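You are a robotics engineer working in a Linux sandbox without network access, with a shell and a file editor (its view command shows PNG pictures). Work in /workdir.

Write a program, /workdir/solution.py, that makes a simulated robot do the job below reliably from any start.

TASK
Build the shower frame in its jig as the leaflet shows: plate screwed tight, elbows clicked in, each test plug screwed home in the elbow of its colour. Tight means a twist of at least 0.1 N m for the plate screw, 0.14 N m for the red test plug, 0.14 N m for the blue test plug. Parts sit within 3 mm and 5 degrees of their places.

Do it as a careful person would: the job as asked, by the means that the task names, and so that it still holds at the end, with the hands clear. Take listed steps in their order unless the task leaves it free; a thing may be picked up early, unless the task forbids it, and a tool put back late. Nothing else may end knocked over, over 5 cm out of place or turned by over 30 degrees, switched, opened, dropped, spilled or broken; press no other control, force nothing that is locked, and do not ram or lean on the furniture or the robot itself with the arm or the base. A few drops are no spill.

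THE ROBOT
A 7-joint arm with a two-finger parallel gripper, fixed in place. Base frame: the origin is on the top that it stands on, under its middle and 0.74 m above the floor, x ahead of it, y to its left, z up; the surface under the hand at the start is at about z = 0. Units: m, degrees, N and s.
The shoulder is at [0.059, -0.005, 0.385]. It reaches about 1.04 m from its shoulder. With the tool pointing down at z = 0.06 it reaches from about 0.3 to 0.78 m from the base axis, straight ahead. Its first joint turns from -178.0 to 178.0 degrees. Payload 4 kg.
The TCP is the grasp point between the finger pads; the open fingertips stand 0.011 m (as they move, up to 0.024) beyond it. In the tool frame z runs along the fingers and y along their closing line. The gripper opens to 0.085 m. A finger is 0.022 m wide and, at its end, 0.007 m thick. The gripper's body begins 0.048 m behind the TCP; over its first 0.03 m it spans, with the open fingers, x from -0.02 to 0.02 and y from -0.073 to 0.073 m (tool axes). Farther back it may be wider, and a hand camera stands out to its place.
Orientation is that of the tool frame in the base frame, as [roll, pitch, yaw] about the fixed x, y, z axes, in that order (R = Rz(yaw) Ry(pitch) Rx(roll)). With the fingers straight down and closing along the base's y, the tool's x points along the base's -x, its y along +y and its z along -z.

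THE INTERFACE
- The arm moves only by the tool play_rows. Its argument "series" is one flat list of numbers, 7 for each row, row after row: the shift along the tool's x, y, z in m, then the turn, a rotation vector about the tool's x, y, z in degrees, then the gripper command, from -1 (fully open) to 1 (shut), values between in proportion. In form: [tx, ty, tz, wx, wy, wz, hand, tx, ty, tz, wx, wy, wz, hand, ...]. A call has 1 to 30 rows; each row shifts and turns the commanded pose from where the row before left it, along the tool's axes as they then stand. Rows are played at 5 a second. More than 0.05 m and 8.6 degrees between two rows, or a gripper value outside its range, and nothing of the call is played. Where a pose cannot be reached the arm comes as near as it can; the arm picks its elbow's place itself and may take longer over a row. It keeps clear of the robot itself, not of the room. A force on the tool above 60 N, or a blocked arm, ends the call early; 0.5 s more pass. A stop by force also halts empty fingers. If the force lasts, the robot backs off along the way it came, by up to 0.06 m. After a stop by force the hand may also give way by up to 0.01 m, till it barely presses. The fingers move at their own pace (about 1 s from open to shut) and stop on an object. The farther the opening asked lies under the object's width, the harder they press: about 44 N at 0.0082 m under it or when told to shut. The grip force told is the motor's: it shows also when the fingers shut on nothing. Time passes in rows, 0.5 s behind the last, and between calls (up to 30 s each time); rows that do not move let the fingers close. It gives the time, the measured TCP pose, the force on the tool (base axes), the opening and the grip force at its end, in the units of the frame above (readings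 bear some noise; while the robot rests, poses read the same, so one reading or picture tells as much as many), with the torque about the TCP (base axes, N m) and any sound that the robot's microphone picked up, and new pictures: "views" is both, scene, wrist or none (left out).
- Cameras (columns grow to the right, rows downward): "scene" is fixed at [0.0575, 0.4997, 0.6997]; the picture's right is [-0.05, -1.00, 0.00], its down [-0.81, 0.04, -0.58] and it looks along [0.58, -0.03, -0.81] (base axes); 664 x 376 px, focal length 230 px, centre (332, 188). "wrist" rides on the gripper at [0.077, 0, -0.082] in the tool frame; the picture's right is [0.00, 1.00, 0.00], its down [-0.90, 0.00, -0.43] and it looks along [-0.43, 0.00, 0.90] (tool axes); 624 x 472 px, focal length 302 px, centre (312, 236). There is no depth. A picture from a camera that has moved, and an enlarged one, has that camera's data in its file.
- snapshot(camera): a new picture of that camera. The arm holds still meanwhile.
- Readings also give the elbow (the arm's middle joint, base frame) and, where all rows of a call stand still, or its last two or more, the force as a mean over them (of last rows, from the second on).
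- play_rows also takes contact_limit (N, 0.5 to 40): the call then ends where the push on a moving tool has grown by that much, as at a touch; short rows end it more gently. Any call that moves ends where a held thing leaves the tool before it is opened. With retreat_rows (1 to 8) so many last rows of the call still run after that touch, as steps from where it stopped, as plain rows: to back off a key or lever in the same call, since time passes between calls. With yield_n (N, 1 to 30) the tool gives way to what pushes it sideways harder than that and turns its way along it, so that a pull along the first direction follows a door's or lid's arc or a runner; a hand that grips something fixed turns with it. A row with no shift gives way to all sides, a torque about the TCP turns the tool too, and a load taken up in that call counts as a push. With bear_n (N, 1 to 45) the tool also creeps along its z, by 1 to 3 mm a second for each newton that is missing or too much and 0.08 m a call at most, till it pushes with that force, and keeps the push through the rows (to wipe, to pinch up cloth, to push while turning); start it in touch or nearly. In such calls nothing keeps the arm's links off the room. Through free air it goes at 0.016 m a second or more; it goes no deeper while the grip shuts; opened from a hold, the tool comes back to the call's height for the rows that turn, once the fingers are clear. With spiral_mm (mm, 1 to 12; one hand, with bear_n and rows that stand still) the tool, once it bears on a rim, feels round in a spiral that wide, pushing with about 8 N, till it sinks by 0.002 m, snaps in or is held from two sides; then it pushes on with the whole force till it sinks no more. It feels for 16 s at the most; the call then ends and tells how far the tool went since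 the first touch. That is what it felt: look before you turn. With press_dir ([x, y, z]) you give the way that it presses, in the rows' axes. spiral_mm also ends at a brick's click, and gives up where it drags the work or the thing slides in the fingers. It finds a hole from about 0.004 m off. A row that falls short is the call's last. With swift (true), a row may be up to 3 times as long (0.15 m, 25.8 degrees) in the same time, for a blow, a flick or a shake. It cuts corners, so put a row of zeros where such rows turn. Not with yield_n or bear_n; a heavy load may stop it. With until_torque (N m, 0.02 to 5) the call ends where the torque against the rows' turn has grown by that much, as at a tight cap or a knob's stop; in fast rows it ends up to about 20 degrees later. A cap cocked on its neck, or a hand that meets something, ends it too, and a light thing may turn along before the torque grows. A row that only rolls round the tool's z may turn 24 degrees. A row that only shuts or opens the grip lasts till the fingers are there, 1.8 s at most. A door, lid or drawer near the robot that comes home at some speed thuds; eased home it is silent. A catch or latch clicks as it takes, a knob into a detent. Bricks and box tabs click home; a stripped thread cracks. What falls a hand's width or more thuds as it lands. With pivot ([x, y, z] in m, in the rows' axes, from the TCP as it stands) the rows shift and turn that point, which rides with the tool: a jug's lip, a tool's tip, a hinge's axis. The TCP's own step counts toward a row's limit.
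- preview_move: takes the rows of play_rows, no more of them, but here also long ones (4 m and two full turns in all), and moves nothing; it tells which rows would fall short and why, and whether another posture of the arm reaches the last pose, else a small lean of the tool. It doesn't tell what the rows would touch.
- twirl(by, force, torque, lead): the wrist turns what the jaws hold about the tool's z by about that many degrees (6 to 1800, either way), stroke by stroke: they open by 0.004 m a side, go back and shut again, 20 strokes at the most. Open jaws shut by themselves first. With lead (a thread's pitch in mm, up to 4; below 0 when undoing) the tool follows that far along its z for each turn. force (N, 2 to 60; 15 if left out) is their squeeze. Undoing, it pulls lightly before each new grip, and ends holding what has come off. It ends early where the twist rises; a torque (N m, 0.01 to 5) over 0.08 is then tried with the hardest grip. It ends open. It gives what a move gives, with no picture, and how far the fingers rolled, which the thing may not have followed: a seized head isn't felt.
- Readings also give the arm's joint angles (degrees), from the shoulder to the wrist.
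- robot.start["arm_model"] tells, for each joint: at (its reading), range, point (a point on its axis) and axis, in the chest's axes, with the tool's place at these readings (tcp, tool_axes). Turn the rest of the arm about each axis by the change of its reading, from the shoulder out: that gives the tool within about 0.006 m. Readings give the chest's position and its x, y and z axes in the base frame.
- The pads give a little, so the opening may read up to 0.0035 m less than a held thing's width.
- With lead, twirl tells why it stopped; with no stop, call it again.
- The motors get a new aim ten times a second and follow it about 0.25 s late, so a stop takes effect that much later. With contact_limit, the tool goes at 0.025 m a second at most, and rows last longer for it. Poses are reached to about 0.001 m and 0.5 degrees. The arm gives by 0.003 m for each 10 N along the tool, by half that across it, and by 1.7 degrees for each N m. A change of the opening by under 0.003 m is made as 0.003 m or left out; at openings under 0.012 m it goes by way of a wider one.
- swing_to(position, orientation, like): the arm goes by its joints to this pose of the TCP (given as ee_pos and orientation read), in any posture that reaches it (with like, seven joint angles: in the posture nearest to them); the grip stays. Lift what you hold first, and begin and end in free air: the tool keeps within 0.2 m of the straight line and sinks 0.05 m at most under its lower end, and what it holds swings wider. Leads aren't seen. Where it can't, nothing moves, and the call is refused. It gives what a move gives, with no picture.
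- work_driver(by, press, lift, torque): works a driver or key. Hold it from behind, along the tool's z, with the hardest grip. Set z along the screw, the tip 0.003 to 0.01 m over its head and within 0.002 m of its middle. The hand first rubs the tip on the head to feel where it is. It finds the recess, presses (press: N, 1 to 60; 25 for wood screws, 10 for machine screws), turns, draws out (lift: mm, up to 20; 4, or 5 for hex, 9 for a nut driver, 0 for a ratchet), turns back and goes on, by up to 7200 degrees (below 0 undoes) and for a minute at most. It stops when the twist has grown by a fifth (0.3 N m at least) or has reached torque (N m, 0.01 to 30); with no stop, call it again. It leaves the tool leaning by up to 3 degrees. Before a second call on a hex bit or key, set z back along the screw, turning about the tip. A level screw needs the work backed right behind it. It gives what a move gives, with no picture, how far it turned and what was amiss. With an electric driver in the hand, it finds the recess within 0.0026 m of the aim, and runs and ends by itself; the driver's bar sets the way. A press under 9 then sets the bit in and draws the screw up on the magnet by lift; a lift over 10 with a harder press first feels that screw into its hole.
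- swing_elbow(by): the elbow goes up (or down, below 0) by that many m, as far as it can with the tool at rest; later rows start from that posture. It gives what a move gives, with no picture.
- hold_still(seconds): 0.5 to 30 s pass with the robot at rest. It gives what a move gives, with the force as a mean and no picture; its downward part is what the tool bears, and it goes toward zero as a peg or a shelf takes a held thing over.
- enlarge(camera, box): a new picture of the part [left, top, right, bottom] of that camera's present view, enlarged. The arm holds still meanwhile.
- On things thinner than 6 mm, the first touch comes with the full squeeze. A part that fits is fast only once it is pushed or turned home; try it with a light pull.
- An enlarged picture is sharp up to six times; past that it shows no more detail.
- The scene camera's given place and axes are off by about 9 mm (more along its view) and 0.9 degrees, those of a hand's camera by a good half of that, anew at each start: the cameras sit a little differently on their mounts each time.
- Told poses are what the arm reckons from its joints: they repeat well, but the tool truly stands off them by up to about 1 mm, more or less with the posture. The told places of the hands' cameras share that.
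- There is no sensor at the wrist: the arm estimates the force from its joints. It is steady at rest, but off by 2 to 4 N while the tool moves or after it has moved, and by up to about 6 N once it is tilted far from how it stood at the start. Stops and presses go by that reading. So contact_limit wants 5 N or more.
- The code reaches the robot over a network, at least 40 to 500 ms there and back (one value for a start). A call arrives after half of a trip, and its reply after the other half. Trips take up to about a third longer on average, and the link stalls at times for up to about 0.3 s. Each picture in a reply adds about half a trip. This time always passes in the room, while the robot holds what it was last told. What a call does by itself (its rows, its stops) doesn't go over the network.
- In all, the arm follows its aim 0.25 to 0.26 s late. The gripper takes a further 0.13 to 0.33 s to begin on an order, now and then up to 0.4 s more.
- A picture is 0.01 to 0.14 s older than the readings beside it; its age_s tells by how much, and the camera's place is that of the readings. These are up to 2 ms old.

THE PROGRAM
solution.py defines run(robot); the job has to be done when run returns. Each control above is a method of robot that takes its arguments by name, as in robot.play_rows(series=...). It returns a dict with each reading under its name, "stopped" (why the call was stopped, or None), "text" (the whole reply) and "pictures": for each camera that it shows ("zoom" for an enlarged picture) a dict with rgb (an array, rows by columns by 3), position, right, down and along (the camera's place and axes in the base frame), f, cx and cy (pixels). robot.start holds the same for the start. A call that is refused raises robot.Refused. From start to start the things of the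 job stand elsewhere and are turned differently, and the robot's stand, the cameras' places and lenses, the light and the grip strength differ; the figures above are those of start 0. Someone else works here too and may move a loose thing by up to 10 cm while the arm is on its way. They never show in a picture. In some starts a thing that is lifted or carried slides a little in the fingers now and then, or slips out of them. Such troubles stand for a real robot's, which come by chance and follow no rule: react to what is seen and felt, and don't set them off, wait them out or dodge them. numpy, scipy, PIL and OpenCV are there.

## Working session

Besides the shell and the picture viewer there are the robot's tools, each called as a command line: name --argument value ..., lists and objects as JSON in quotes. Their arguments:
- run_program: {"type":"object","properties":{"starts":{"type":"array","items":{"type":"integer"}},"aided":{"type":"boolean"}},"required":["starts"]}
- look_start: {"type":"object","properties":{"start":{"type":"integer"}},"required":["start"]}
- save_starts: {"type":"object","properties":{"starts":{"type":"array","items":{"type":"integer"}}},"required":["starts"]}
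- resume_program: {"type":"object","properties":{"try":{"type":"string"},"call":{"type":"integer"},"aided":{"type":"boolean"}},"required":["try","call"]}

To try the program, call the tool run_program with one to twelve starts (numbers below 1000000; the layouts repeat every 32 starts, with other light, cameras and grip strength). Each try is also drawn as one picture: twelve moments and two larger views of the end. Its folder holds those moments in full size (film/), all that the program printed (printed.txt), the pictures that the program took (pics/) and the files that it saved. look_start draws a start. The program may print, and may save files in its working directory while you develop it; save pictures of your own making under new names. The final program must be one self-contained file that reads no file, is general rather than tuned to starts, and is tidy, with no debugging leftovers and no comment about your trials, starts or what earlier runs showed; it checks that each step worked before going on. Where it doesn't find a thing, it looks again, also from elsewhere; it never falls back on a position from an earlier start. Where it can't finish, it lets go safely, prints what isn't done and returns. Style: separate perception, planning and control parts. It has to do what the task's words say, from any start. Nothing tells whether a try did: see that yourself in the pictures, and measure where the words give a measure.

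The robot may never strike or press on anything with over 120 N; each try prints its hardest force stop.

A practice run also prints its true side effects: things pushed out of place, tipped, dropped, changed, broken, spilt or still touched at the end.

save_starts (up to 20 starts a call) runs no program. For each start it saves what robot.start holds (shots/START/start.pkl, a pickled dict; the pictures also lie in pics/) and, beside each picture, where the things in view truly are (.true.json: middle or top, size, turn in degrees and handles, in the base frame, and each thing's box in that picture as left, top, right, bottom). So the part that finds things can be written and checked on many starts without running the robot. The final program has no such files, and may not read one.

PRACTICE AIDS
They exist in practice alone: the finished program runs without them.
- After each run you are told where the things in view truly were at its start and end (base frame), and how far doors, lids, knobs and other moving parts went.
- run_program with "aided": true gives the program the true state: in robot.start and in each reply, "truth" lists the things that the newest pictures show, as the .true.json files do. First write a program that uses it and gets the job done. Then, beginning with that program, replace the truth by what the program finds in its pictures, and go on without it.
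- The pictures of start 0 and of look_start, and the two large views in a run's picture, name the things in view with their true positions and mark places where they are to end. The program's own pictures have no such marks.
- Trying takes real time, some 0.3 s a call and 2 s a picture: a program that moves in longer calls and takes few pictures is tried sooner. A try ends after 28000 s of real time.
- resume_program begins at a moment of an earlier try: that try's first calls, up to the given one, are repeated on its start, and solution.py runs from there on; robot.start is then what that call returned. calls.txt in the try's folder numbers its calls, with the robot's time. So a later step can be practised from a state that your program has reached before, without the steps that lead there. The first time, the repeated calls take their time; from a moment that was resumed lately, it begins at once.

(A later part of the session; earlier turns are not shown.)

```bash
cd /workdir && cat src/10_geometry.py src/20_parts.py src/22_patterns.py
```

```text
import collections
import functools
import itertools
import re

import cv2
import numpy as np
from scipy import ndimage
from scipy.optimize import least_squares
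from scipy.spatial.transform import Rotation

MM = 0.001
EX, EY, EZ = np.eye(3)


class Trouble(Exception):
    """A step did not work out; the message tells what was seen or felt."""


# =============================================================================
# Geometry: poses are 4 x 4 matrices, lengths in metres, angles in degrees
# =============================================================================

def shift(x=0.0, y=0.0, z=0.0):
    pose = np.eye(4)
    pose[:3, 3] = x, y, z
    return pose


def turn(axis, degrees):
    pose = np.eye(4)
    pose[:3, :3] = cv2.Rodrigues(np.asarray(axis, float) * np.radians(degrees))[0]
    return pose


def twist(six):
    """Pose from a shift and a rotation vector in radians."""
    pose = shift(*six[:3])
    pose[:3, :3] = cv2.Rodrigues(np.array(six[3:6], float))[0]
    return pose


def flat(x, y, z, yaw):
    return shift(x, y, z) @ turn(EZ, yaw)


def inv(pose):
    out = np.eye(4)
    out[:3, :3] = pose[:3, :3].T
    out[:3, 3] = -pose[:3, :3].T @ pose[:3, 3]
    return out


def apply(pose, points):
    return np.asarray(points, float) @ pose[:3, :3].T + pose[:3, 3]


def rotvec(matrix):
    return Rotation.from_matrix(matrix[:3, :3]).as_rotvec()


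def unit(v):
    return v / np.maximum(np.linalg.norm(v, axis=-1, keepdims=True), 1e-12)


def wrap(degrees, period=360.0):
    return (degrees + period / 2) % period - period / 2


def heading(v):
    return float(np.degrees(np.arctan2(v[1], v[0])))


def angle_between(a, b):
    return float(np.degrees(np.arccos(np.clip(unit(a) @ unit(b), -1, 1))))


def gap(a, b):
    """Distance and angle between two poses."""
    return (float(np.linalg.norm(a[:3, 3] - b[:3, 3])),
            float(np.degrees(np.linalg.norm(rotvec(inv(a) @ b)))))


def blend(a, b, share):
    out = a @ twist([0, 0, 0, *(share * rotvec(inv(a) @ b))])
    out[:3, 3] = a[:3, 3] + share * (b[:3, 3] - a[:3, 3])
    return out


def tool_down(position, yaw):
    """Fingers straight down, the camera's side of the hand towards the heading yaw."""
    return flat(*position, yaw) @ turn(EX, 180)


class Shape:
    """A rigid thing, given in millimetres: edges that show in pictures and convex solids."""

    def __init__(self, spacing=3.0):
        self.spacing = spacing
        self.points, self.tangents = np.zeros((0, 3)), np.zeros((0, 3))
        self.rods, self.solids, self.corners = [], [], []

    def line(self, a, b, spacing=None):
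        a, b = np.array(a, float), np.array(b, float)
        count = max(1, round(np.linalg.norm(b - a) / (spacing or self.spacing)))
        share = (np.arange(count)[:, None] + 0.5) / count
        return self._edges(a + share * (b - a), np.tile(unit(b - a), (count, 1)))

    def loop(self, corners, spacing=None):
        for a, b in zip(corners, np.roll(corners, -1, axis=0)):
            self.line(a, b, spacing)
        return self

    def circle(self, centre, radius, axis=2, spacing=None):
        count = max(12, int(2 * np.pi * radius / (spacing or self.spacing)))
        out = self._ring(count, axis)
        return self._edges(np.array(centre) + radius * out, np.cross(np.eye(3)[axis], out))

    def prism(self, outline, axis, low, high, edges=True, solid=True):
        """An outline in the two other axes, drawn out along the given one."""
        ends = [np.insert(np.array(outline, float), axis, end, axis=1) for end in (low, high)]
        if edges:
            self.loop(ends[0]).loop(ends[1])
            for a, b in zip(*ends):
                self.line(a, b)
        if solid:
            normals = unit(np.cross(np.roll(ends[0], -1, axis=0) - ends[0], np.eye(3)[axis]))
            normals *= np.sign(np.sum(normals * (ends[0] - ends[0].mean(0)), axis=1))[:, None]
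            offsets = np.r_[np.sum(normals * ends[0], axis=1), high, -low]
            self.solids.append((np.vstack([normals, np.eye(3)[axis], -np.eye(3)[axis]]), offsets * MM))
            self.corners.append(np.vstack(ends) * MM)
        return self

    def box(self, x, y, z, edges=True):
        outline = [(x[0], y[0]), (x[1], y[0]), (x[1], y[1]), (x[0], y[1])]
        return self.prism(outline, 2, min(z), max(z), edges)

    def rod(self, centre, radius, axis, low, high, rims=(0, 1), solid=True):
        """A cylinder along an axis, round the centre given in the two other axes."""
        ends = [np.insert(np.array(centre, float), axis, end) for end in (low, high)]
        for i in rims:
            self.circle(ends[i], radius, axis)
        count = max(1, round((high - low) / self.spacing))
        share = (np.arange(count)[:, None] + 0.5) / count
        self.rods.append(((ends[0] + share * (ends[1] - ends[0])) * MM, np.eye(3)[axis], radius * MM))
        if solid:
            outline = np.delete(self._ring(12, axis), axis, axis=1) * radius + centre
            self.prism(outline, axis, low, high, edges=False)
        return self

    def outline_from(self, eye):
        """Edge points and their tangents, with the flanks of the cylinders as seen from eye."""
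        points, tangents = [self.points], [self.tangents]
        for spine, axis, radius in self.rods:
            to_eye = eye - spine[0]
            to_eye = to_eye - axis * (to_eye @ axis)
            near = radius / max(np.linalg.norm(to_eye), 1e-9)
            if near < 0.8:
                for side in (-1, 1):
                    out = near * unit(to_eye) + side * np.sqrt(1 - near ** 2) * np.cross(axis, unit(to_eye))
                    points.append(spine + radius * out)
                    tangents.append(np.tile(axis, (len(spine), 1)))
        return np.vstack(points), np.vstack(tangents)

    def hides(self, eye, points, grow=-0.25 * MM):
        """Which points lie behind or in the shape as seen from eye (all in the shape's axes)."""
        hidden = np.zeros(len(points), bool)
        for normals, offsets in self.solids:
            rate = (points - eye) @ normals.T
            rate[np.abs(rate) < 1e-12] = 1e-12
            share = (offsets + grow - normals @ eye) / rate
            enter = np.where(rate < 0, share, 0).max(1)
            hidden |= enter < np.where(rate > 0, share, 1).min(1).clip(max=1)
        return hidden

    def distance(self, points):
        """About how far each point lies outside the shape (below zero: inside)."""
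        return np.min([(points @ normals.T - offsets).max(1) for normals, offsets in self.solids], axis=0)

    def bounds(self):
        corners = np.vstack(self.corners)
        return corners.min(0), corners.max(0)

    def probes(self):
        """Points along the edges of the solids, with which to feel for collisions."""
        points = []
        for corners in self.corners:
            ends = corners.reshape(2, -1, 3)
            partners = np.vstack([np.roll(ends, 1, axis=1).reshape(-1, 3), ends[1]])
            for a, b in zip(np.vstack([corners, ends[0]]), partners):
                length = np.linalg.norm(b - a)
                points.append(np.linspace(a, b, 2 + int(length / max(8 * MM, length / 25))))
        return np.unique(np.vstack(points).round(5), axis=0)

    def _edges(self, points, tangents):
        self.points = np.vstack([self.points, points * MM])
        self.tangents = np.vstack([self.tangents, tangents])
        return self

    @staticmethod
    def _ring(count, axis):
        angles = np.arange(count) * 2 * np.pi / count
        return np.insert(np.c_[np.cos(angles), np.sin(angles)], axis, 0, axis=1)


# =============================================================================
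# The kit: shapes in millimetres, each standing on z = 0, and where they belong
# =============================================================================

SIDES = (-1, 1)
COLOURS = ("red", "blue")


def jig_shape():
    shape = Shape(4).box((-128, 128), (-182, 182), (0, 15))
    for stud, s in itertools.product((-135, 135), SIDES):
        stop = [(0, 15), (0, 29), (3, 33), (16, 33), (16, 15)]
        shape.prism([(stud + s * (19.8 + a), z) for a, z in stop], 0, -30, 30)
        shape.prism([(s * (110.8 + a), z) for a, z in stop], 1, stud - 19, stud + 19)
    return shape


def stand_shape():
    """The block with two holes, in which a screw can be stood upright."""
    shape = Shape(2).box((-40, 40), (-18, 18), (0, 15))
    return shape.circle((-22, 0, 15), 3.5, spacing=0.7).circle((22, 0, 15), 3.5, spacing=0.7)


def stud_shape():
    housing = [(24.5, 63), (23, 61.4), (23, 47), (-23, 47), (-23, 61.4), (-24.5, 63)]
    outline = [(-110, 0), (110, 0), (110, 63), *[(at + x, z) for at in (60, -60) for x, z in housing], (-110, 63)]
    shape = Shape().prism(outline, 1, -19, 19, solid=False).box((-110, 110), (-19, 19), (0, 47), False)
    for x in ((-110, -84), (-36, 36), (84, 110)):
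        shape.box(x, (-19, 19), (0, 63), False)
    return shape


def noggin_shape():
    notch = [(19.4, 0), (19.4, 16), (-19.4, 16), (-19.4, 0)]
    outline = [(-170, 32), (170, 32), (170, 0), *[(at + x, z) for at in (135, -135) for x, z in notch], (-170, 0)]
    shape = Shape().prism(outline, 1, -22.5, 22.5, solid=False).box((-170, 170), (-22.5, 22.5), (16, 32), False)
    for x in ((-170, -154.4), (-115.6, 115.6), (154.4, 170)):
        shape.box(x, (-22.5, 22.5), (0, 32), False)
    return shape


def with_inserts(shape):
    for x, radius in itertools.product((-25, 25), (3.3, 6.05)):
        shape.circle((x, 0, 32), radius, spacing=1)
    return shape


def with_clips(shape):
    shape.spacing = 2
    jaw = [(13, 32), (13, 57), (11, 57), (8, 52.7), (8, 41)]
    for at in (-75, 75):
        outline = [(at + x, z) for x, z in jaw] + [(at - x, z) for x, z in jaw[::-1]]
        shape.prism(outline, 1, -8, 8, solid=False).box((at - 13, at + 13), (-8, 8), (32, 41), False)
        for s in SIDES:
            shape.prism([(at + s * x, z) for x, z in jaw[:4] + [(8, 32)]], 1, -8, 8, edges=False)
    return shape


def plate_shape():
    """The blue ring lies towards +x, the long flange towards +y."""
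    shape = Shape(2.5).box((-103.7, 103.7), (-26, 26), (0, 3))
    shape.box((-103.7, 103.7), (23.8, 26), (3, 19)).box((-45.3, 45.3), (-26, -23.8), (3, 19))
    for s in SIDES:
        shape.circle((s * 25, 0, 3), 3.95, spacing=0.8)
        for radius in (18.75, 22):
            shape.circle((s * 75, 0, 7), radius, spacing=2)
    return shape


def screw_shape():
    """The head sits on z = 0 and the shank hangs below it."""
    shape = Shape(0.4).rod((0, 0), 5.42, 2, 0, 2.9).rod((0, 0), 2.85, 2, -15.2, 0, ())
    return shape.circle((0, 0, 4.15), 4.3).circle((0, 0, -16), 2.2)


def lying_screw(x, y, z, yaw):
    """The pose of a screw that rests on its head's rim and its tip, the head towards yaw."""
    return flat(x, y, z + 5.4 * MM, yaw) @ turn(EY, 79)


def bore_shape():
    """The mouth of a threaded insert."""
    return Shape(0.4).circle((0, 0, 0), 3.3)


def elbow_shape():
    """The socket stands on the origin and the tail runs along +x."""
    shape = Shape(2).rod((0, 0), 18, 2, 0, 4).rod((0, 0), 13.8, 2, 4, 40, (1,)).circle((0, 0, 40), 11)
    shape.rod((0, 14), 9.1, 0, 14, 32, (1,)).rod((0, 14), 7.5, 0, 32, 150, ()).rod((0, 14), 14, 0, 150, 180)
    return shape.circle((50, 0, 14), 7.55, 0).circle((85, 0, 14), 7.55, 0)


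def plug_shape():
    """The wing runs along x."""
    shape = Shape(1.2).rod((0, 0), 10.3, 2, 0, 12.3, (0,)).rod((0, 0), 16, 2, 12.3, 16.5)
    return shape.box((-16.7, 16.7), (-4.8, 4.8), (16.5, 37))


def leaflet_shape():
    """The leaflet leans back along +x from its foot at the origin."""
    shape = Shape(8).loop([(0, -210, 1), (0, 210, 1), (190, 210, 265), (190, -210, 265)])
    return shape.prism([(0, 0), (195, 0), (195, 267), (188, 267), (0, 3)], 1, -210, 210, edges=False)


def driver_shape():
    """The handle lies round the origin and the shaft runs along +x."""
    shape = Shape().rod((0, 15), 3, 0, 54, 150, ()).rod((0, 15), 15, 0, -35, 5, (), solid=False)
    return shape.box((-54, 54), (-18, 18), (0, 33), False)


def room_shape():
    """The limits of the work area, behind the jig and to its right."""
    shape = Shape().box((450, 2000), (-2000, 2000), (-1000, 2000), False)
    return shape.box((-2000, 2000), (-2000, -720), (-1000, 2000), False)


def pedestal_shape():
    """The robot's own foot, base plate, column and mast."""
    shape = Shape().box((-120, 124), (-133, 220), (72, 104), False).rod((25, 0), 85, 2, 0, 72, ())
    return shape.rod((60, 0), 52, 2, 104, 440, ()).rod((-40, 175), 45, 2, 104, 900, ())


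def fingertip(opening):
    """How far the fingertips stand beyond the TCP at an opening."""
    return MM * float(np.interp(opening / MM, (0, 11, 30, 50, 60, 70, 78, 85),
                                (24.3, 24.2, 23.3, 20.8, 18.8, 16.2, 13.6, 11)))


@functools.lru_cache(maxsize=64)
def hand_shape(opening, whole=False):
    """The fingers in the tool frame, or the whole hand with its cameras and the wrist."""
    half, tip = opening / MM / 2, fingertip(opening) / MM
    shape = Shape().box((-20, 20), (-38, 38), (-80, -48 if whole else -60), False)
    for s in SIDES:
        shape.box((-11, 11), sorted((s * half, s * (half + 7))), (tip - 38, tip), False)
        rib = [(6, tip - 12), (12, tip - 17), (28, tip - 46), (6, tip - 46)]
        shape.prism([(s * (half + y), z) for y, z in rib], 0, -9, 9, edges=False)
        links = [(half + 1, tip - 48), (half + 3, tip - 38), (half + 14, tip - 38), (half + 32, tip - 48),
                 (min(half + 58, 73), -75), (8, -80)]
        shape.prism([(s * y, z) for y, z in links], 0, -20, 20, edges=False)
    if whole:
        shape.rod((0, 0), 39, 2, -125, -76, ()).rod((0, 0), 47, 2, -350, -125, ())
        shape.box((55, 99), (-18, 18), (-115, -66), False).box((28, 74), (-48, 48), (-178, -113), False)
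        shape.box((-68, -30), (-22, 22), (-117, -62), False)
    return shape


def pad_edges(opening):
    """The crisp edges of the two finger pads in the tool frame."""
    shape, half, tip = Shape(0.8), opening / MM / 2, fingertip(opening) / MM
    for s in SIDES:
        shape.line((-11, s * half, tip - 30), (-11, s * half, tip - 6))
        shape.line((-5, s * half, tip), (5, s * half, tip))
        shape.line((11, s * (half + 1.52), tip - 35), (11, s * (half + 1.52), tip - 6))
        shape.line((11, s * (half + 6.53), tip - 33), (11, s * (half + 6.53), tip - 6))
        shape.line((11, s * (half + 2.5), tip - 37.5), (11, s * (half + 6), tip - 37.5), 0.3)
    return shape


# A pattern is a list of (colour, height, weight, points): where a colour shows from above, or must not.

def patch(colour, z, weight, x, y, count=(5, 3)):
    """A grid of points in a rectangle, the middle one first."""
    points = np.array(list(itertools.product(np.linspace(*x, count[0]), np.linspace(*y, count[1]))))
    return colour, z * MM, weight, np.vstack([points.mean(0), points]) * MM


def halo(colour, z, weight, x, radius):
    angles = np.arange(16) * np.pi / 8
    return colour, z * MM, weight, np.c_[x + radius * np.cos(angles), radius * np.sin(angles)] * MM


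def wood_pattern(x, y, z):
    pattern = [patch("wood", z, 1, (4 - x, x - 4), (4 - y, y - 4), (9, 5))]
    for s in SIDES:
        pattern += [patch("wood", z, -0.2, (-x, x), (s * (y + 5), s * (y + 9)), (7, 2)),
                    patch("wood", z, -0.2, (s * (x + 5), s * (x + 12)), (6 - y, y - 6), (2, 4))]
    return pattern


def plate_pattern():
    return [halo("blue", 6, 1, 75, 20.4), halo("red", 6, 1, -75, 20.4), halo("blue", 6, -1, 75, 10),
            halo("red", 6, -1, -75, 10), halo("blue", 6, -0.5, 75, 29), halo("red", 6, -0.5, -75, 29)]


def elbow_pattern(colour):
    return [patch(colour, 18, 0.35, (153, 177), (-9, 9)), patch(colour, 18, 0.35, (53, 82), (-4, 4)),
            patch("brass", 18, 0.4, (-11, 11), (-11, 11)), patch(colour, 18, -0.2, (185, 192), (-8, 8), (2, 3))]


def plug_pattern(colour):
    return [patch(colour, 18, 1, (-10, 10), (-10, 10), (4, 4)), halo(colour, 18, -1.5, 0, 27)]


def leaflet_pattern():
    pattern = [patch("paper", 6, 0.5, (4, 8), (-204, 204), (2, 15)),
               patch("paper", 6, -0.5, (-12, -6), (-204, 204), (2, 15))]
    for s in SIDES:
        pattern += [patch("paper", 18, 0.25, (6, 20), (s * 200, s * 205), (3, 2)),
                    patch("paper", 18, -0.25, (6, 20), (s * 215, s * 222), (3, 2))]
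    return pattern


def driver_pattern():
    return [patch("orange", 18, 0.35, (-48, -34), (-9, 9)), patch("dark", 18, 0.35, (-22, 22), (-9, 9)),
            patch("orange", 18, 0.35, (34, 48), (-9, 9)), patch("orange", 18, -0.3, (-62, -58), (-9, 9)),
            patch("orange", 18, -0.3, (58, 62), (-9, 9))]
```

```bash
cd /workdir && cat src/30_perception.py src/32_finding.py src/34_scene.py
```

```text
# =============================================================================
# Perception: pictures of the hand's camera, and shapes fitted to their edges
# =============================================================================

class Camera:
    """The hand's camera and its place in the tool frame, which is told only roughly."""

    def __init__(self):
        self.mount = shift(0.077, 0, -0.082) @ turn(EZ, 90) @ turn(EX, -25.5)

    def calibrate(self, views):
        """Corrects the mount from the finger pads and from overlapping views. Returns the bench's height."""
        middle = np.median([view.rgb for view in views], axis=0).astype(np.uint8)
        fingers = View(dict(views[0].picture, rgb=middle), np.eye(4), views[0].opening, self)
        pads = pad_edges(fingers.opening)

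        def shift_to_pads(starts, slack):
            fits = [fit(pads, shift(*(start * self.mount[:3, 2])), [fingers], (*slack, 0, 0, 0),
                        frame=self.mount, free=True) for start in starts]
            best = max(fits, key=lambda found: found.support)
            if best.support < 0.5:
                raise Trouble("the finger pads don't show clearly enough to calibrate the camera")
            self.mount = inv(best.pose) @ self.mount

        def meet(rotation):
            a, b = (tools[pairs[:, i].astype(int)] @ twist([0, 0, 0, *rotation]) @ self.mount for i in (0, 1))
            ray_a = unit(np.einsum("nij,nj->ni", a[:, :3, :3], pairs[:, 2:5]))
            ray_b = unit(np.einsum("nij,nj->ni", b[:, :3, :3], pairs[:, 5:8]))
            across, base = np.cross(ray_a, ray_b), b[:, :3, 3] - a[:, :3, 3]
            sine = np.linalg.norm(across, axis=1).clip(1e-6)
            reach = np.sum(np.cross(base, ray_b) * across, axis=1) / sine ** 2
            return np.sum(base * across, axis=1) / sine, a[:, 2, 3] + reach * ray_a[:, 2], sine

        shift_to_pads(np.arange(-30, 31, 6) * MM, (0.018, 0.018, 0.005))
        tools, pairs = np.array([view.tool for view in views]), match_features(views)
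        miss, height, sine = meet(np.zeros(3))
        pairs = pairs[(np.abs(miss) < 0.03) & (sine > 0.2) & (np.abs(height - 0.1) < 0.2)]
        if len(pairs) < 30:
            raise Trouble("too few features to calibrate the camera")
        for _ in range(2):
            found = least_squares(lambda x: meet(x)[0], np.zeros(3), loss="cauchy", f_scale=0.7 * MM, x_scale=0.01)
            self.mount = twist([0, 0, 0, *found.x]) @ self.mount
            shift_to_pads([0], (MM, MM, MM))
        miss, height, _ = meet(np.zeros(3))
        return float(np.median(np.r_[0, height[(np.abs(miss) < 1.5 * MM) & (np.abs(height) < 4 * MM)]]))


class View:
    """A picture with the state of the hand when it was taken."""

    def __init__(self, picture, tool, opening, camera, load=None):
        self.picture, self.tool, self.opening, self.camera = picture, tool, opening, camera
        self.load = load
        self.rgb = np.asarray(picture["rgb"], np.uint8)
        self.focal, self.centre = picture["f"], np.array([picture["cx"], picture["cy"]]) - 0.5
        self.size = np.array(self.rgb.shape[1::-1])
        self.tone = cv2.GaussianBlur(np.sqrt(self.rgb.astype(np.float32) + 10), (0, 0), 0.7)
        self.hand = hand_shape(round(opening, 4))

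    @property
    def pose(self):
        return self.tool @ self.camera.mount

    def project(self, points):
        """Pixels and depths of points in the base frame."""
        local = apply(inv(self.pose), points)
        depth = local[:, 2].clip(min=1e-3)
        return local[:, :2] / depth[:, None] * self.focal + self.centre, depth

    def rays(self, pixels):
        """Directions through pixels, in the camera's axes."""
        return np.c_[(np.asarray(pixels) - self.centre) / self.focal, np.ones(len(pixels))]

    def carried(self, apart_from):
        """The thing in the fingers as a (shape, pose) pair in a list, unless it has the given shape."""
        if self.load is None or self.load.thing.shape is apart_from:
            return []
        return [(self.load.thing.shape, self.tool @ self.load.hold)]

    def shows(self, points, others=()):
        """Which points lie in the picture and behind neither the hand nor one of the (shape, pose) pairs."""
        pixels, depth = self.project(points)
        seen = (depth > 0.02) & np.all((pixels > 3) & (pixels < self.size - 4), axis=1)
        eye = self.pose[:3, 3]
        for shape, pose, grow in [(self.hand, self.tool, 1 * MM)] + [(*other, -0.25 * MM) for other in others]:
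            seen[seen] = ~shape.hides(apply(inv(pose), eye), apply(inv(pose), points[seen]), grow)
        return seen

    def open_pixels(self, others=()):
        """A mask of the pixels that the hand and the (shape, pose) pairs leave free."""
        mask = np.full(self.rgb.shape[:2], 255, np.uint8)
        for shape, pose, rim in [(self.hand, self.tool, 12)] + [(*other, 4) for other in others]:
            for corners in shape.corners:
                pixels, depth = self.project(apply(pose, corners))
                if shape is self.hand or depth.min() > 0.02:
                    hull = cv2.convexHull(pixels.clip(-5000, 5000).round().astype(np.int32))
                    cv2.polylines(cv2.fillConvexPoly(mask, hull, 0), [hull], True, 0, rim)
        return mask

    def box_round(self, points):
        """The part of the picture to enlarge so as to see these points in detail."""
        pixels = self.project(points)[0]
        low, high = pixels.min(0), pixels.max(0)
        size = self.size * np.clip(((high - low + 16) / self.size).max(), 1 / 6, 1)
        corner = np.clip((low + high - size) / 2, 0, self.size - size)
        return [int(v) for v in (*corner, *(corner + size))]

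    def edges_across(self, pixels, normals, reach):
        """Offsets (in pixels) and strengths (0 to 1) of the edges that cross each normal."""
        steps = np.arange(-reach - 2, reach + 3, dtype=np.float32)
        profile = 0
        for aside in (-1.5, 0, 1.5):
            at = (pixels + aside * normals[:, ::-1] * (-1, 1))[:, None] + steps[:, None] * normals[:, None]
            profile = profile + cv2.remap(self.tone, at.astype(np.float32), None, cv2.INTER_LINEAR,
                                          borderMode=cv2.BORDER_REPLICATE) / 3
        slope = np.linalg.norm(profile[:, 2:] - profile[:, :-2], axis=2)
        before, here, after = slope[:, :-2], slope[:, 1:-1], slope[:, 2:]
        peak = (here > before) & (here >= after)
        offsets = steps[2:-2] + peak * 0.5 * (before - after) / np.where(peak, before - 2 * here + after, -1)
        strengths = peak * here ** 2 / (here ** 2 + 0.6 ** 2)
        best = np.argsort(-strengths, axis=1)[:, :12]
        pad = ((0, 0), (0, 12 - best.shape[1]))
        return np.pad(np.take_along_axis(offsets, best, 1), pad), np.pad(np.take_along_axis(strengths, best, 1), pad)


def looks_the_same(before, after, point, radius):
    """Whether the level patch round a point shows the same pattern in two views."""
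    steps = np.linspace(-2.2 * radius, 2.2 * radius, 81)
    grid = point + np.stack([*np.meshgrid(steps, steps), np.zeros((81, 81))], axis=-1).reshape(-1, 3)
    patches = [cv2.remap(view.tone, view.project(grid)[0].reshape(81, 81, 2).astype(np.float32), None,
                         cv2.INTER_LINEAR).mean(2) for view in (before, after)]
    a, b = [cv2.GaussianBlur(patch, (0, 0), 0.8) - cv2.GaussianBlur(patch, (0, 0), 3) for patch in patches]
    return cv2.matchTemplate(a, b[22:59, 22:59], cv2.TM_CCOEFF_NORMED).max() > 0.55


def match_features(views):
    """Rows of two view numbers and the two rays along which they see the same spot."""
    sift, found, pairs = cv2.SIFT_create(1800, contrastThreshold=0.01, enable_precise_upscale=True), [], []
    for view in views:
        spots, codes = sift.detectAndCompute(cv2.cvtColor(view.rgb, cv2.COLOR_RGB2GRAY), view.open_pixels())
        found.append((view.rays([spot.pt for spot in spots]), codes))
    for i, j in itertools.combinations(range(len(views)), 2):
        for best, second in cv2.BFMatcher().knnMatch(found[i][1], found[j][1], k=2):
            if best.distance < 0.72 * second.distance:
                pairs.append((i, j, *found[i][0][best.queryIdx], *found[j][0][best.trainIdx]))
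    return np.array(pairs).reshape(-1, 8)


Fit = collections.namedtuple("Fit", "pose support count")


def gather_edges(shape, pose, views, frame, reach, others, free):
    """For each edge point in sight: its motion per change of the frame, nearby edges, and a pixel's size."""
    rows = []
    for view in views:
        eye = apply(inv(pose), view.pose[:3, 3])
        points, tangents = shape.outline_from(eye)
        seen = ~shape.hides(eye, points)
        points, tangents = apply(pose, points[seen]), tangents[seen] @ pose[:3, :3].T
        seen = np.ones(len(points), bool) if free else view.shows(points, [*others, *view.carried(shape)])
        sight = unit(points - view.pose[:3, 3])
        seen &= np.linalg.norm(np.cross(sight, tangents), axis=1) > 0.3
        if seen.sum() < 3:
            continue
        points, normals = points[seen], unit(np.cross(sight[seen], tangents[seen]))
        pixels, depth = view.project(points)
        along = unit(view.project(points + 0.1 * MM * tangents[seen])[0] - pixels)
        across = along[:, ::-1] * (-1, 1)
        pixel = 0.1 * MM / np.sum((view.project(points + 0.1 * MM * normals)[0] - pixels) * across, axis=1)
        across, pixel = across * np.sign(pixel)[:, None], np.abs(pixel)
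        offsets, strengths = view.edges_across(pixels, across, int(np.clip(reach / np.median(pixel), 4, 90)))
        motion = np.c_[normals @ frame[:3, :3], np.cross(points - frame[:3, 3], normals) @ frame[:3, :3]]
        rows.append((motion, offsets * pixel[:, None], strengths, pixel))
    return [np.concatenate(part) for part in zip(*rows)]


def search_grid(motion, offsets, strengths, slack, levers, blur):
    """The change within the slack that lays the most edge points on edges."""
    pick = np.unique(np.linspace(0, len(motion) - 1, 500).astype(int))
    counts = np.where(slack * levers > blur, np.ceil(slack * levers / blur), 0).astype(int)
    grid = np.array(list(itertools.product(*[np.linspace(-s, s, 2 * n + 1) if n else [0]
                                             for s, n in zip(slack, counts)])), np.float32)
    moved = grid @ motion[pick].T.astype(np.float32) / (blur / 2)
    half = int(np.abs(moved).max()) + 1
    apart = (offsets[pick, None, :] - (np.arange(-half, half + 1) * blur / 2)[None, :, None]) / blur
    table = (strengths[pick, None, :] * np.exp(-0.5 * apart ** 2)).max(2).astype(np.float32)
    scores = table[np.arange(len(pick)), (moved + half + 0.5).astype(np.int32)].mean(1)
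    return grid[np.argmax(scores - 0.004 * np.sum((grid / slack.clip(1e-9)) ** 2, axis=1))].astype(float)


def fit(shape, pose, views, slack, others=(), frame=None, free=False):
    """Moves a shape till its edges lie on those in the views.

    slack tells how far it may be off: three shifts and three turns (degrees) in the frame, which is the
    shape's own unless given. The support is the share of the edge points in sight that found an edge.
    """
    frame = pose if frame is None else frame
    slack = np.r_[slack[:3], np.radians(slack[3:])]
    arms = apply(inv(frame) @ pose, np.vstack([shape.points, *[rod[0] for rod in shape.rods]]))
    levers = np.r_[1, 1, 1, [np.delete(np.abs(arms), i, 1).max() for i in range(3)]]
    loose, total, window = slack > 0, np.zeros(6), slack.copy()
    for _ in range(6):
        place = frame @ twist(total)
        span = np.linalg.norm(window * levers)
        edges = gather_edges(shape, place @ inv(frame) @ pose, views, place, span + 1 * MM, others, free)
        if not edges:
            return Fit(pose, 0.0, 0)
        motion, offsets, strengths, pixel = edges
        fine = np.hypot(0.7 * pixel, 0.15 * MM)
        wide = np.sort(window * levers)[::-1]
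        blur = max(np.median(fine), wide[0] / 12, wide[3], np.prod(wide[:3]) ** (1 / 3) / 9)
        change = search_grid(motion, offsets, strengths, window, levers, blur)
        for width in np.geomspace(blur, blur / 3, 6):
            width = np.maximum(fine, width)
            pull = strengths * np.exp(-0.5 * ((offsets - (motion @ change)[:, None]) / width[:, None]) ** 2)
            nearest = np.take_along_axis(offsets, pull.argmax(1)[:, None], 1)[:, 0]
            weights, prior = pull.max(1) / width ** 2 / 4, 1 / slack[loose] ** 2
            normal = motion[:, loose].T @ (motion[:, loose] * weights[:, None]) + np.diag(prior)
            change[loose] = np.linalg.solve(normal, motion[:, loose].T @ (weights * nearest) - prior * total[loose])
        total += change
        if blur <= np.median(fine) and np.abs(change * levers).max() < np.median(fine):
            break
        window = np.minimum(window, (2.5 * blur if blur > np.median(fine) else 0) / levers)
    return Fit(frame @ twist(total) @ inv(frame) @ pose, float(pull.max(1).mean()), len(pixel))


# -----------------------------------------------------------------------------
# Finding things: colour patterns on charts of the bench, confirmed by their edges
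# -----------------------------------------------------------------------------

def ramp(values, zero, one):
    return np.clip((values - zero) / (one - zero), 0, 1)


def colour_classes(rgb, bench):
    """How much each pixel belongs to each colour of the kit, judged against the bench's own colour."""
    logs = np.log(rgb.astype(np.float32) + 8) - np.log(bench.astype(np.float32) + 8)
    light, red, blue = logs[..., 1], logs[..., 0] - logs[..., 1], logs[..., 2] - logs[..., 1]
    glare = 0.5 * ramp(rgb[..., 0].astype(np.float32), 200, 245)
    return {
        "wood": ramp(red - blue + glare, 0.22, 0.45) * ramp(red, 0.7, 0.5) * ramp(blue, -1.1, -0.85)
        * ramp(light, -1.2, -0.8),
        "brass": ramp(blue, -0.6, -0.95) * ramp(red, 0.8, 0.55),
        "red": ramp(red + 0.5 * blue.clip(max=0), 0.1, 0.7),
        "blue": ramp(blue - red, 0.1, 0.7),
        "orange": ramp(red, 0.3, 0.5) * ramp(red, 1.0, 0.8) * ramp(blue, -0.2, -0.4),
        "dark": ramp(light, -0.25, -0.55) * ramp(np.abs(red - blue), 0.6, 0.4),
        "paper": ramp(light, 0.1, 0.35) * ramp(red - blue, 0.5, 0.35),
    }


class Chart:
    """What a set of views shows, seen from straight above at any height over the bench."""

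    CELL = 3 * MM

    def __init__(self, views, level, low, high):
        self.views, self.level, self.low = views, level, np.array(low)
        axes = [np.arange(a, b, self.CELL) for a, b in zip(low, high)]
        self.cells = np.stack(np.meshgrid(*axes, indexing="ij"), axis=-1)
        self.masks = [view.open_pixels() for view in views]
        self.maps, self.layers = {}, {}
        self.classes = []

    def balance(self, bench=None):
        """Sorts the pixels by colour. Returns the bench's colour: the commonest, unless it is given."""
        if bench is None:
            rgb = np.vstack([cv2.remap(view.rgb, pixels, None, cv2.INTER_NEAREST)[seen][::7]
                             for view, (pixels, seen) in zip(self.views, self.projections(0))]).astype(float)
            warmth = np.log((rgb[:, 0] + 8) / (rgb[:, 2] + 8))
            bench = np.median(rgb[warmth < np.percentile(warmth, 45)], axis=0)
        self.classes = [colour_classes(view.rgb, bench) for view in self.views]
        return bench

    def projections(self, height):
        if height not in self.maps:
            points = np.insert(self.cells.reshape(-1, 2), 2, self.level + height, axis=1)
            pixels = [view.project(points)[0].reshape(self.cells.shape).astype(np.float32) for view in self.views]
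            self.maps[height] = [(at, cv2.remap(mask, at, None, cv2.INTER_NEAREST) > 0)
                                 for at, mask in zip(pixels, self.masks)]
        return self.maps[height]

    def layer(self, colour, height):
        """How much each cell shows a colour at a height. Wood has to show from the bench up to there."""
        if (colour, height) not in self.layers:
            self.layers[colour, height] = 1
            for z in (0, height, height) if colour == "wood" else (height,):
                total = sum(cv2.remap(classes[colour], pixels, None, cv2.INTER_LINEAR) * seen
                            for classes, (pixels, seen) in zip(self.classes, self.projections(z)))
                count = sum(seen.astype(np.float32) for _, seen in self.projections(z))
                self.layers[colour, height] *= total / np.maximum(count, 1)
        return self.layers[colour, height]

    def match(self, pattern, yaws, allowed, count):
        """The best (score, pose) pairs of a pattern, among the places that allowed(points) lets through."""
        mask = allowed(self.cells.reshape(-1, 2)).reshape(self.cells.shape[:2])
        layers = [self.layer(colour, height) * mask for colour, height, _, _ in pattern]
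        spots = np.argwhere(layers[0] > 0.25)
        spots = spots[::len(spots) // 9000 + 1]
        anchor, found = pattern[0][3][0], []
        for yaw in yaws if len(spots) else ():
            rotation, scores = turn(EZ, yaw)[:2, :2], 0
            for layer, (_, _, weight, points) in zip(layers, pattern):
                index = spots[:, None] + ((points - anchor) @ rotation.T / self.CELL).round().astype(int)
                scores += weight * layer.take(index[..., 0] * layer.shape[1] + index[..., 1], mode="clip").mean(1)
            origins = self.low + spots * self.CELL - rotation @ anchor
            for _ in range(count):
                best = scores.argmax()
                found.append((scores[best], *origins[best], yaw))
                scores[np.linalg.norm(origins - origins[best], axis=1) < 0.03] = -9
        chosen = []
        for score, x, y, yaw in sorted(found, reverse=True):
            if score > 0 and all(np.hypot(x - pose[0, 3], y - pose[1, 3]) > 0.03 for _, pose in chosen):
                chosen.append((float(score), flat(x, y, self.level, yaw)))
        return chosen[:count]

    def specks(self, others, allowed, count):
        """Places where something small stands out from the bench in all views that see them."""
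        total, weight = 0, 0
        for view, (pixels, _) in zip(self.views, self.projections(4 * MM)):
            free = view.open_pixels(others) > 0
            light = np.log(view.rgb.astype(np.float32).mean(2) + 8)
            smooth = cv2.GaussianBlur(light * free, (0, 0), 7) / cv2.GaussianBlur(free + 1e-6, (0, 0), 7)
            filled = np.where(free, light, smooth)
            ground = cv2.medianBlur((filled * 45).clip(0, 255).astype(np.uint8), 19) / 45
            detail = cv2.GaussianBlur(filled, (0, 0), 0.7) - cv2.GaussianBlur(filled, (0, 0), 2)
            contrast = np.abs(detail).clip(max=0.12) + 0.5 * (ground - cv2.GaussianBlur(filled, (0, 0), 1)).clip(0, 0.3)
            seen = cv2.remap(free.astype(np.float32), pixels, None, cv2.INTER_LINEAR)
            total = total + cv2.remap(contrast.astype(np.float32), pixels, None, cv2.INTER_LINEAR) * seen
            weight = weight + seen
        mean = total / (weight + 0.5)
        energy = ndimage.gaussian_filter(mean, 1.3)
        strokes = [cv2.line(np.zeros((15, 15), np.uint8), (7 - x, 7 - y), (7 + x, 7 + y), 1)
                   for x, y in [(7, k) for k in range(-7, 7, 2)] + [(k, 7) for k in range(-5, 9, 2)]]
        energy -= np.max([cv2.morphologyEx(energy, cv2.MORPH_OPEN, stroke) for stroke in strokes], axis=0)
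        peaks = energy == ndimage.maximum_filter(energy, 7)
        peaks[peaks] = allowed(self.cells[peaks])
        return [np.r_[spot, self.level] for spot in self.cells[peaks][np.argsort(-energy[peaks])[:count]]]


class Thing:
    """Something on the bench, with its pose as last seen."""

    def __init__(self, name, shape, pattern=None, yaws=(0,), slack=(8, 6, 3), spins=(0,), sure=0.38):
        self.name, self.shape, self.pattern, self.yaws, self.spins = name, shape, pattern, yaws, spins
        self.sure = sure
        self.slack = (slack[0] * MM, slack[1] * MM, 0, 0, 0, slack[2])
        self.pose, self.marks = None, None
        self.size = float(np.ptp(shape.bounds, axis=0).max())
        self.lost = self.in_place = False

    @property
    def middle(self):
        return apply(self.pose, np.mean(self.shape.bounds, axis=0))


class Scene:
    """Where the jig, the kit and the things round them are."""

    def __init__(self):
        def board(name, shape, x, y, z, step):
            return Thing(name, shape, wood_pattern(x, y, z), range(-90, 90, step), (12, 7, step + 1))

        self.level, self.bench_colour = 0.0, None
        self.room, self.pedestal = room_shape(), pedestal_shape()
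        self.jig = board("jig", jig_shape(), 128, 182, 15, 3)
        self.stand = board("screw stand", stand_shape(), 40, 18, 15, 8)
        self.leaflet = Thing("leaflet", leaflet_shape(), leaflet_pattern(), range(-90, 90, 2), (8, 20, 2))
        self.driver = Thing("screwdriver", driver_shape(), driver_pattern(), range(0, 360, 4), (3, 5, 6), (0, 180), 0.25)
        self.clip_noggin = board("clip noggin", with_clips(noggin_shape()), 170, 22.5, 32, 2)
        self.drilled_noggin = board("drilled noggin", with_inserts(noggin_shape()), 170, 22.5, 32, 2)
        self.clip_noggin.marks, self.drilled_noggin.marks = with_clips(Shape()), with_inserts(Shape())
        self.studs = [board(f"{which} stud", stud_shape(), 110, 19, 55, 3) for which in ("first", "second")]
        self.plate = Thing("mixer plate", plate_shape(), plate_pattern(), range(0, 360, 2), (5, 5, 3))
        self.elbows = {colour: Thing(f"{colour} elbow", elbow_shape(), elbow_pattern(colour), range(0, 360, 3))
                       for colour in COLOURS}
        self.plugs = {colour: Thing(f"{colour} test plug", plug_shape(), plug_pattern(colour), slack=(6, 6, 14),
                                    spins=range(0, 180, 20)) for colour in COLOURS}
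        self.screws = [Thing(f"{which} plate screw", screw_shape()) for which in ("first", "second")]
        self.things = [self.jig, self.leaflet, self.drilled_noggin, self.clip_noggin, *self.studs, self.stand,
                       self.plate, *self.elbows.values(), *self.plugs.values(), self.driver, *self.screws]

    def bodies(self, *without):
        """The (shape, pose) pairs of what stands on the bench."""
        return [(self.pedestal, np.eye(4))] + [(thing.shape, thing.pose) for thing in self.things
                                               if thing.pose is not None and thing not in without]

    def chart(self, views, centre=(0.3, 0.05), span=(0.65, 0.9)):
        chart = Chart(views, self.level, np.subtract(centre, span), np.add(centre, span))
        self.bench_colour = chart.balance(self.bench_colour)
        return chart

    def vacant(self, spots, *without):
        """Which spots lie on the bench and under none of the known things."""
        points = np.insert(spots, 2, 0, axis=1)
        if self.jig.pose is None:
            return np.linalg.norm(spots, axis=1) < 0.6
        x, y, _ = apply(inv(self.jig.pose), points).T
        vacant = (x > -0.4) & (x < 0.41) & (np.abs(y) < 0.66)
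        for shape, pose in self.bodies(*without)[1:]:
            local = apply(inv(pose), points)[:, :2]
            vacant &= np.any((local < shape.bounds[0][:2]) | (local > shape.bounds[1][:2]), axis=1)
        return vacant

    def search(self, chart, thing):
        """Looks for a thing on a chart and keeps the pose at which its edges show best."""
        matches = chart.match(thing.pattern, thing.yaws, lambda spots: self.vacant(spots, thing), 4)
        others = self.bodies(thing)
        fits = [fit(thing.shape, pose @ turn(EZ, spin), chart.views, thing.slack, others)
                for score, pose in matches if score > 0.6 * matches[0][0] for spin in thing.spins]
        fits = [found for found in fits if found.support * min(1, found.count / 200) > thing.sure]
        if thing.marks:
            fits = [fit(thing.marks, found.pose, chart.views, np.zeros(6), others) for found in fits]
            fits = [found for found in fits if found.support > 0.3]
        thing.pose = max(fits, key=lambda found: found.support).pose if fits else None
        return thing.pose is not None

    def specks(self, chart):
        """Spots on a chart at which a screw may lie, the likeliest first."""
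        def allowed(spots):
            return self.vacant(spots, *self.screws) & (self.pedestal.distance(np.insert(spots, 2, 0.07, axis=1)) > 0.02)

        return chart.specks(self.bodies(*self.screws), allowed, 8)

    def search_screw(self, screw, point, views):
        """Looks for a screw that lies near a point."""
        others, slack = self.bodies(screw), (9 * MM, 9 * MM, 0, 0, 0, 11)
        starts = [lying_screw(*point, yaw) @ shift(z=5 * MM) for yaw in range(0, 360, 20)]
        found = max((fit(screw.shape, pose, views, slack, others, shift(*point)) for pose in starts),
                    key=lambda found: found.support * min(1, found.count / 150))
        screw.pose = found.pose if found.support * min(1, found.count / 150) > screw.sure else None
        return screw.pose is not None
```

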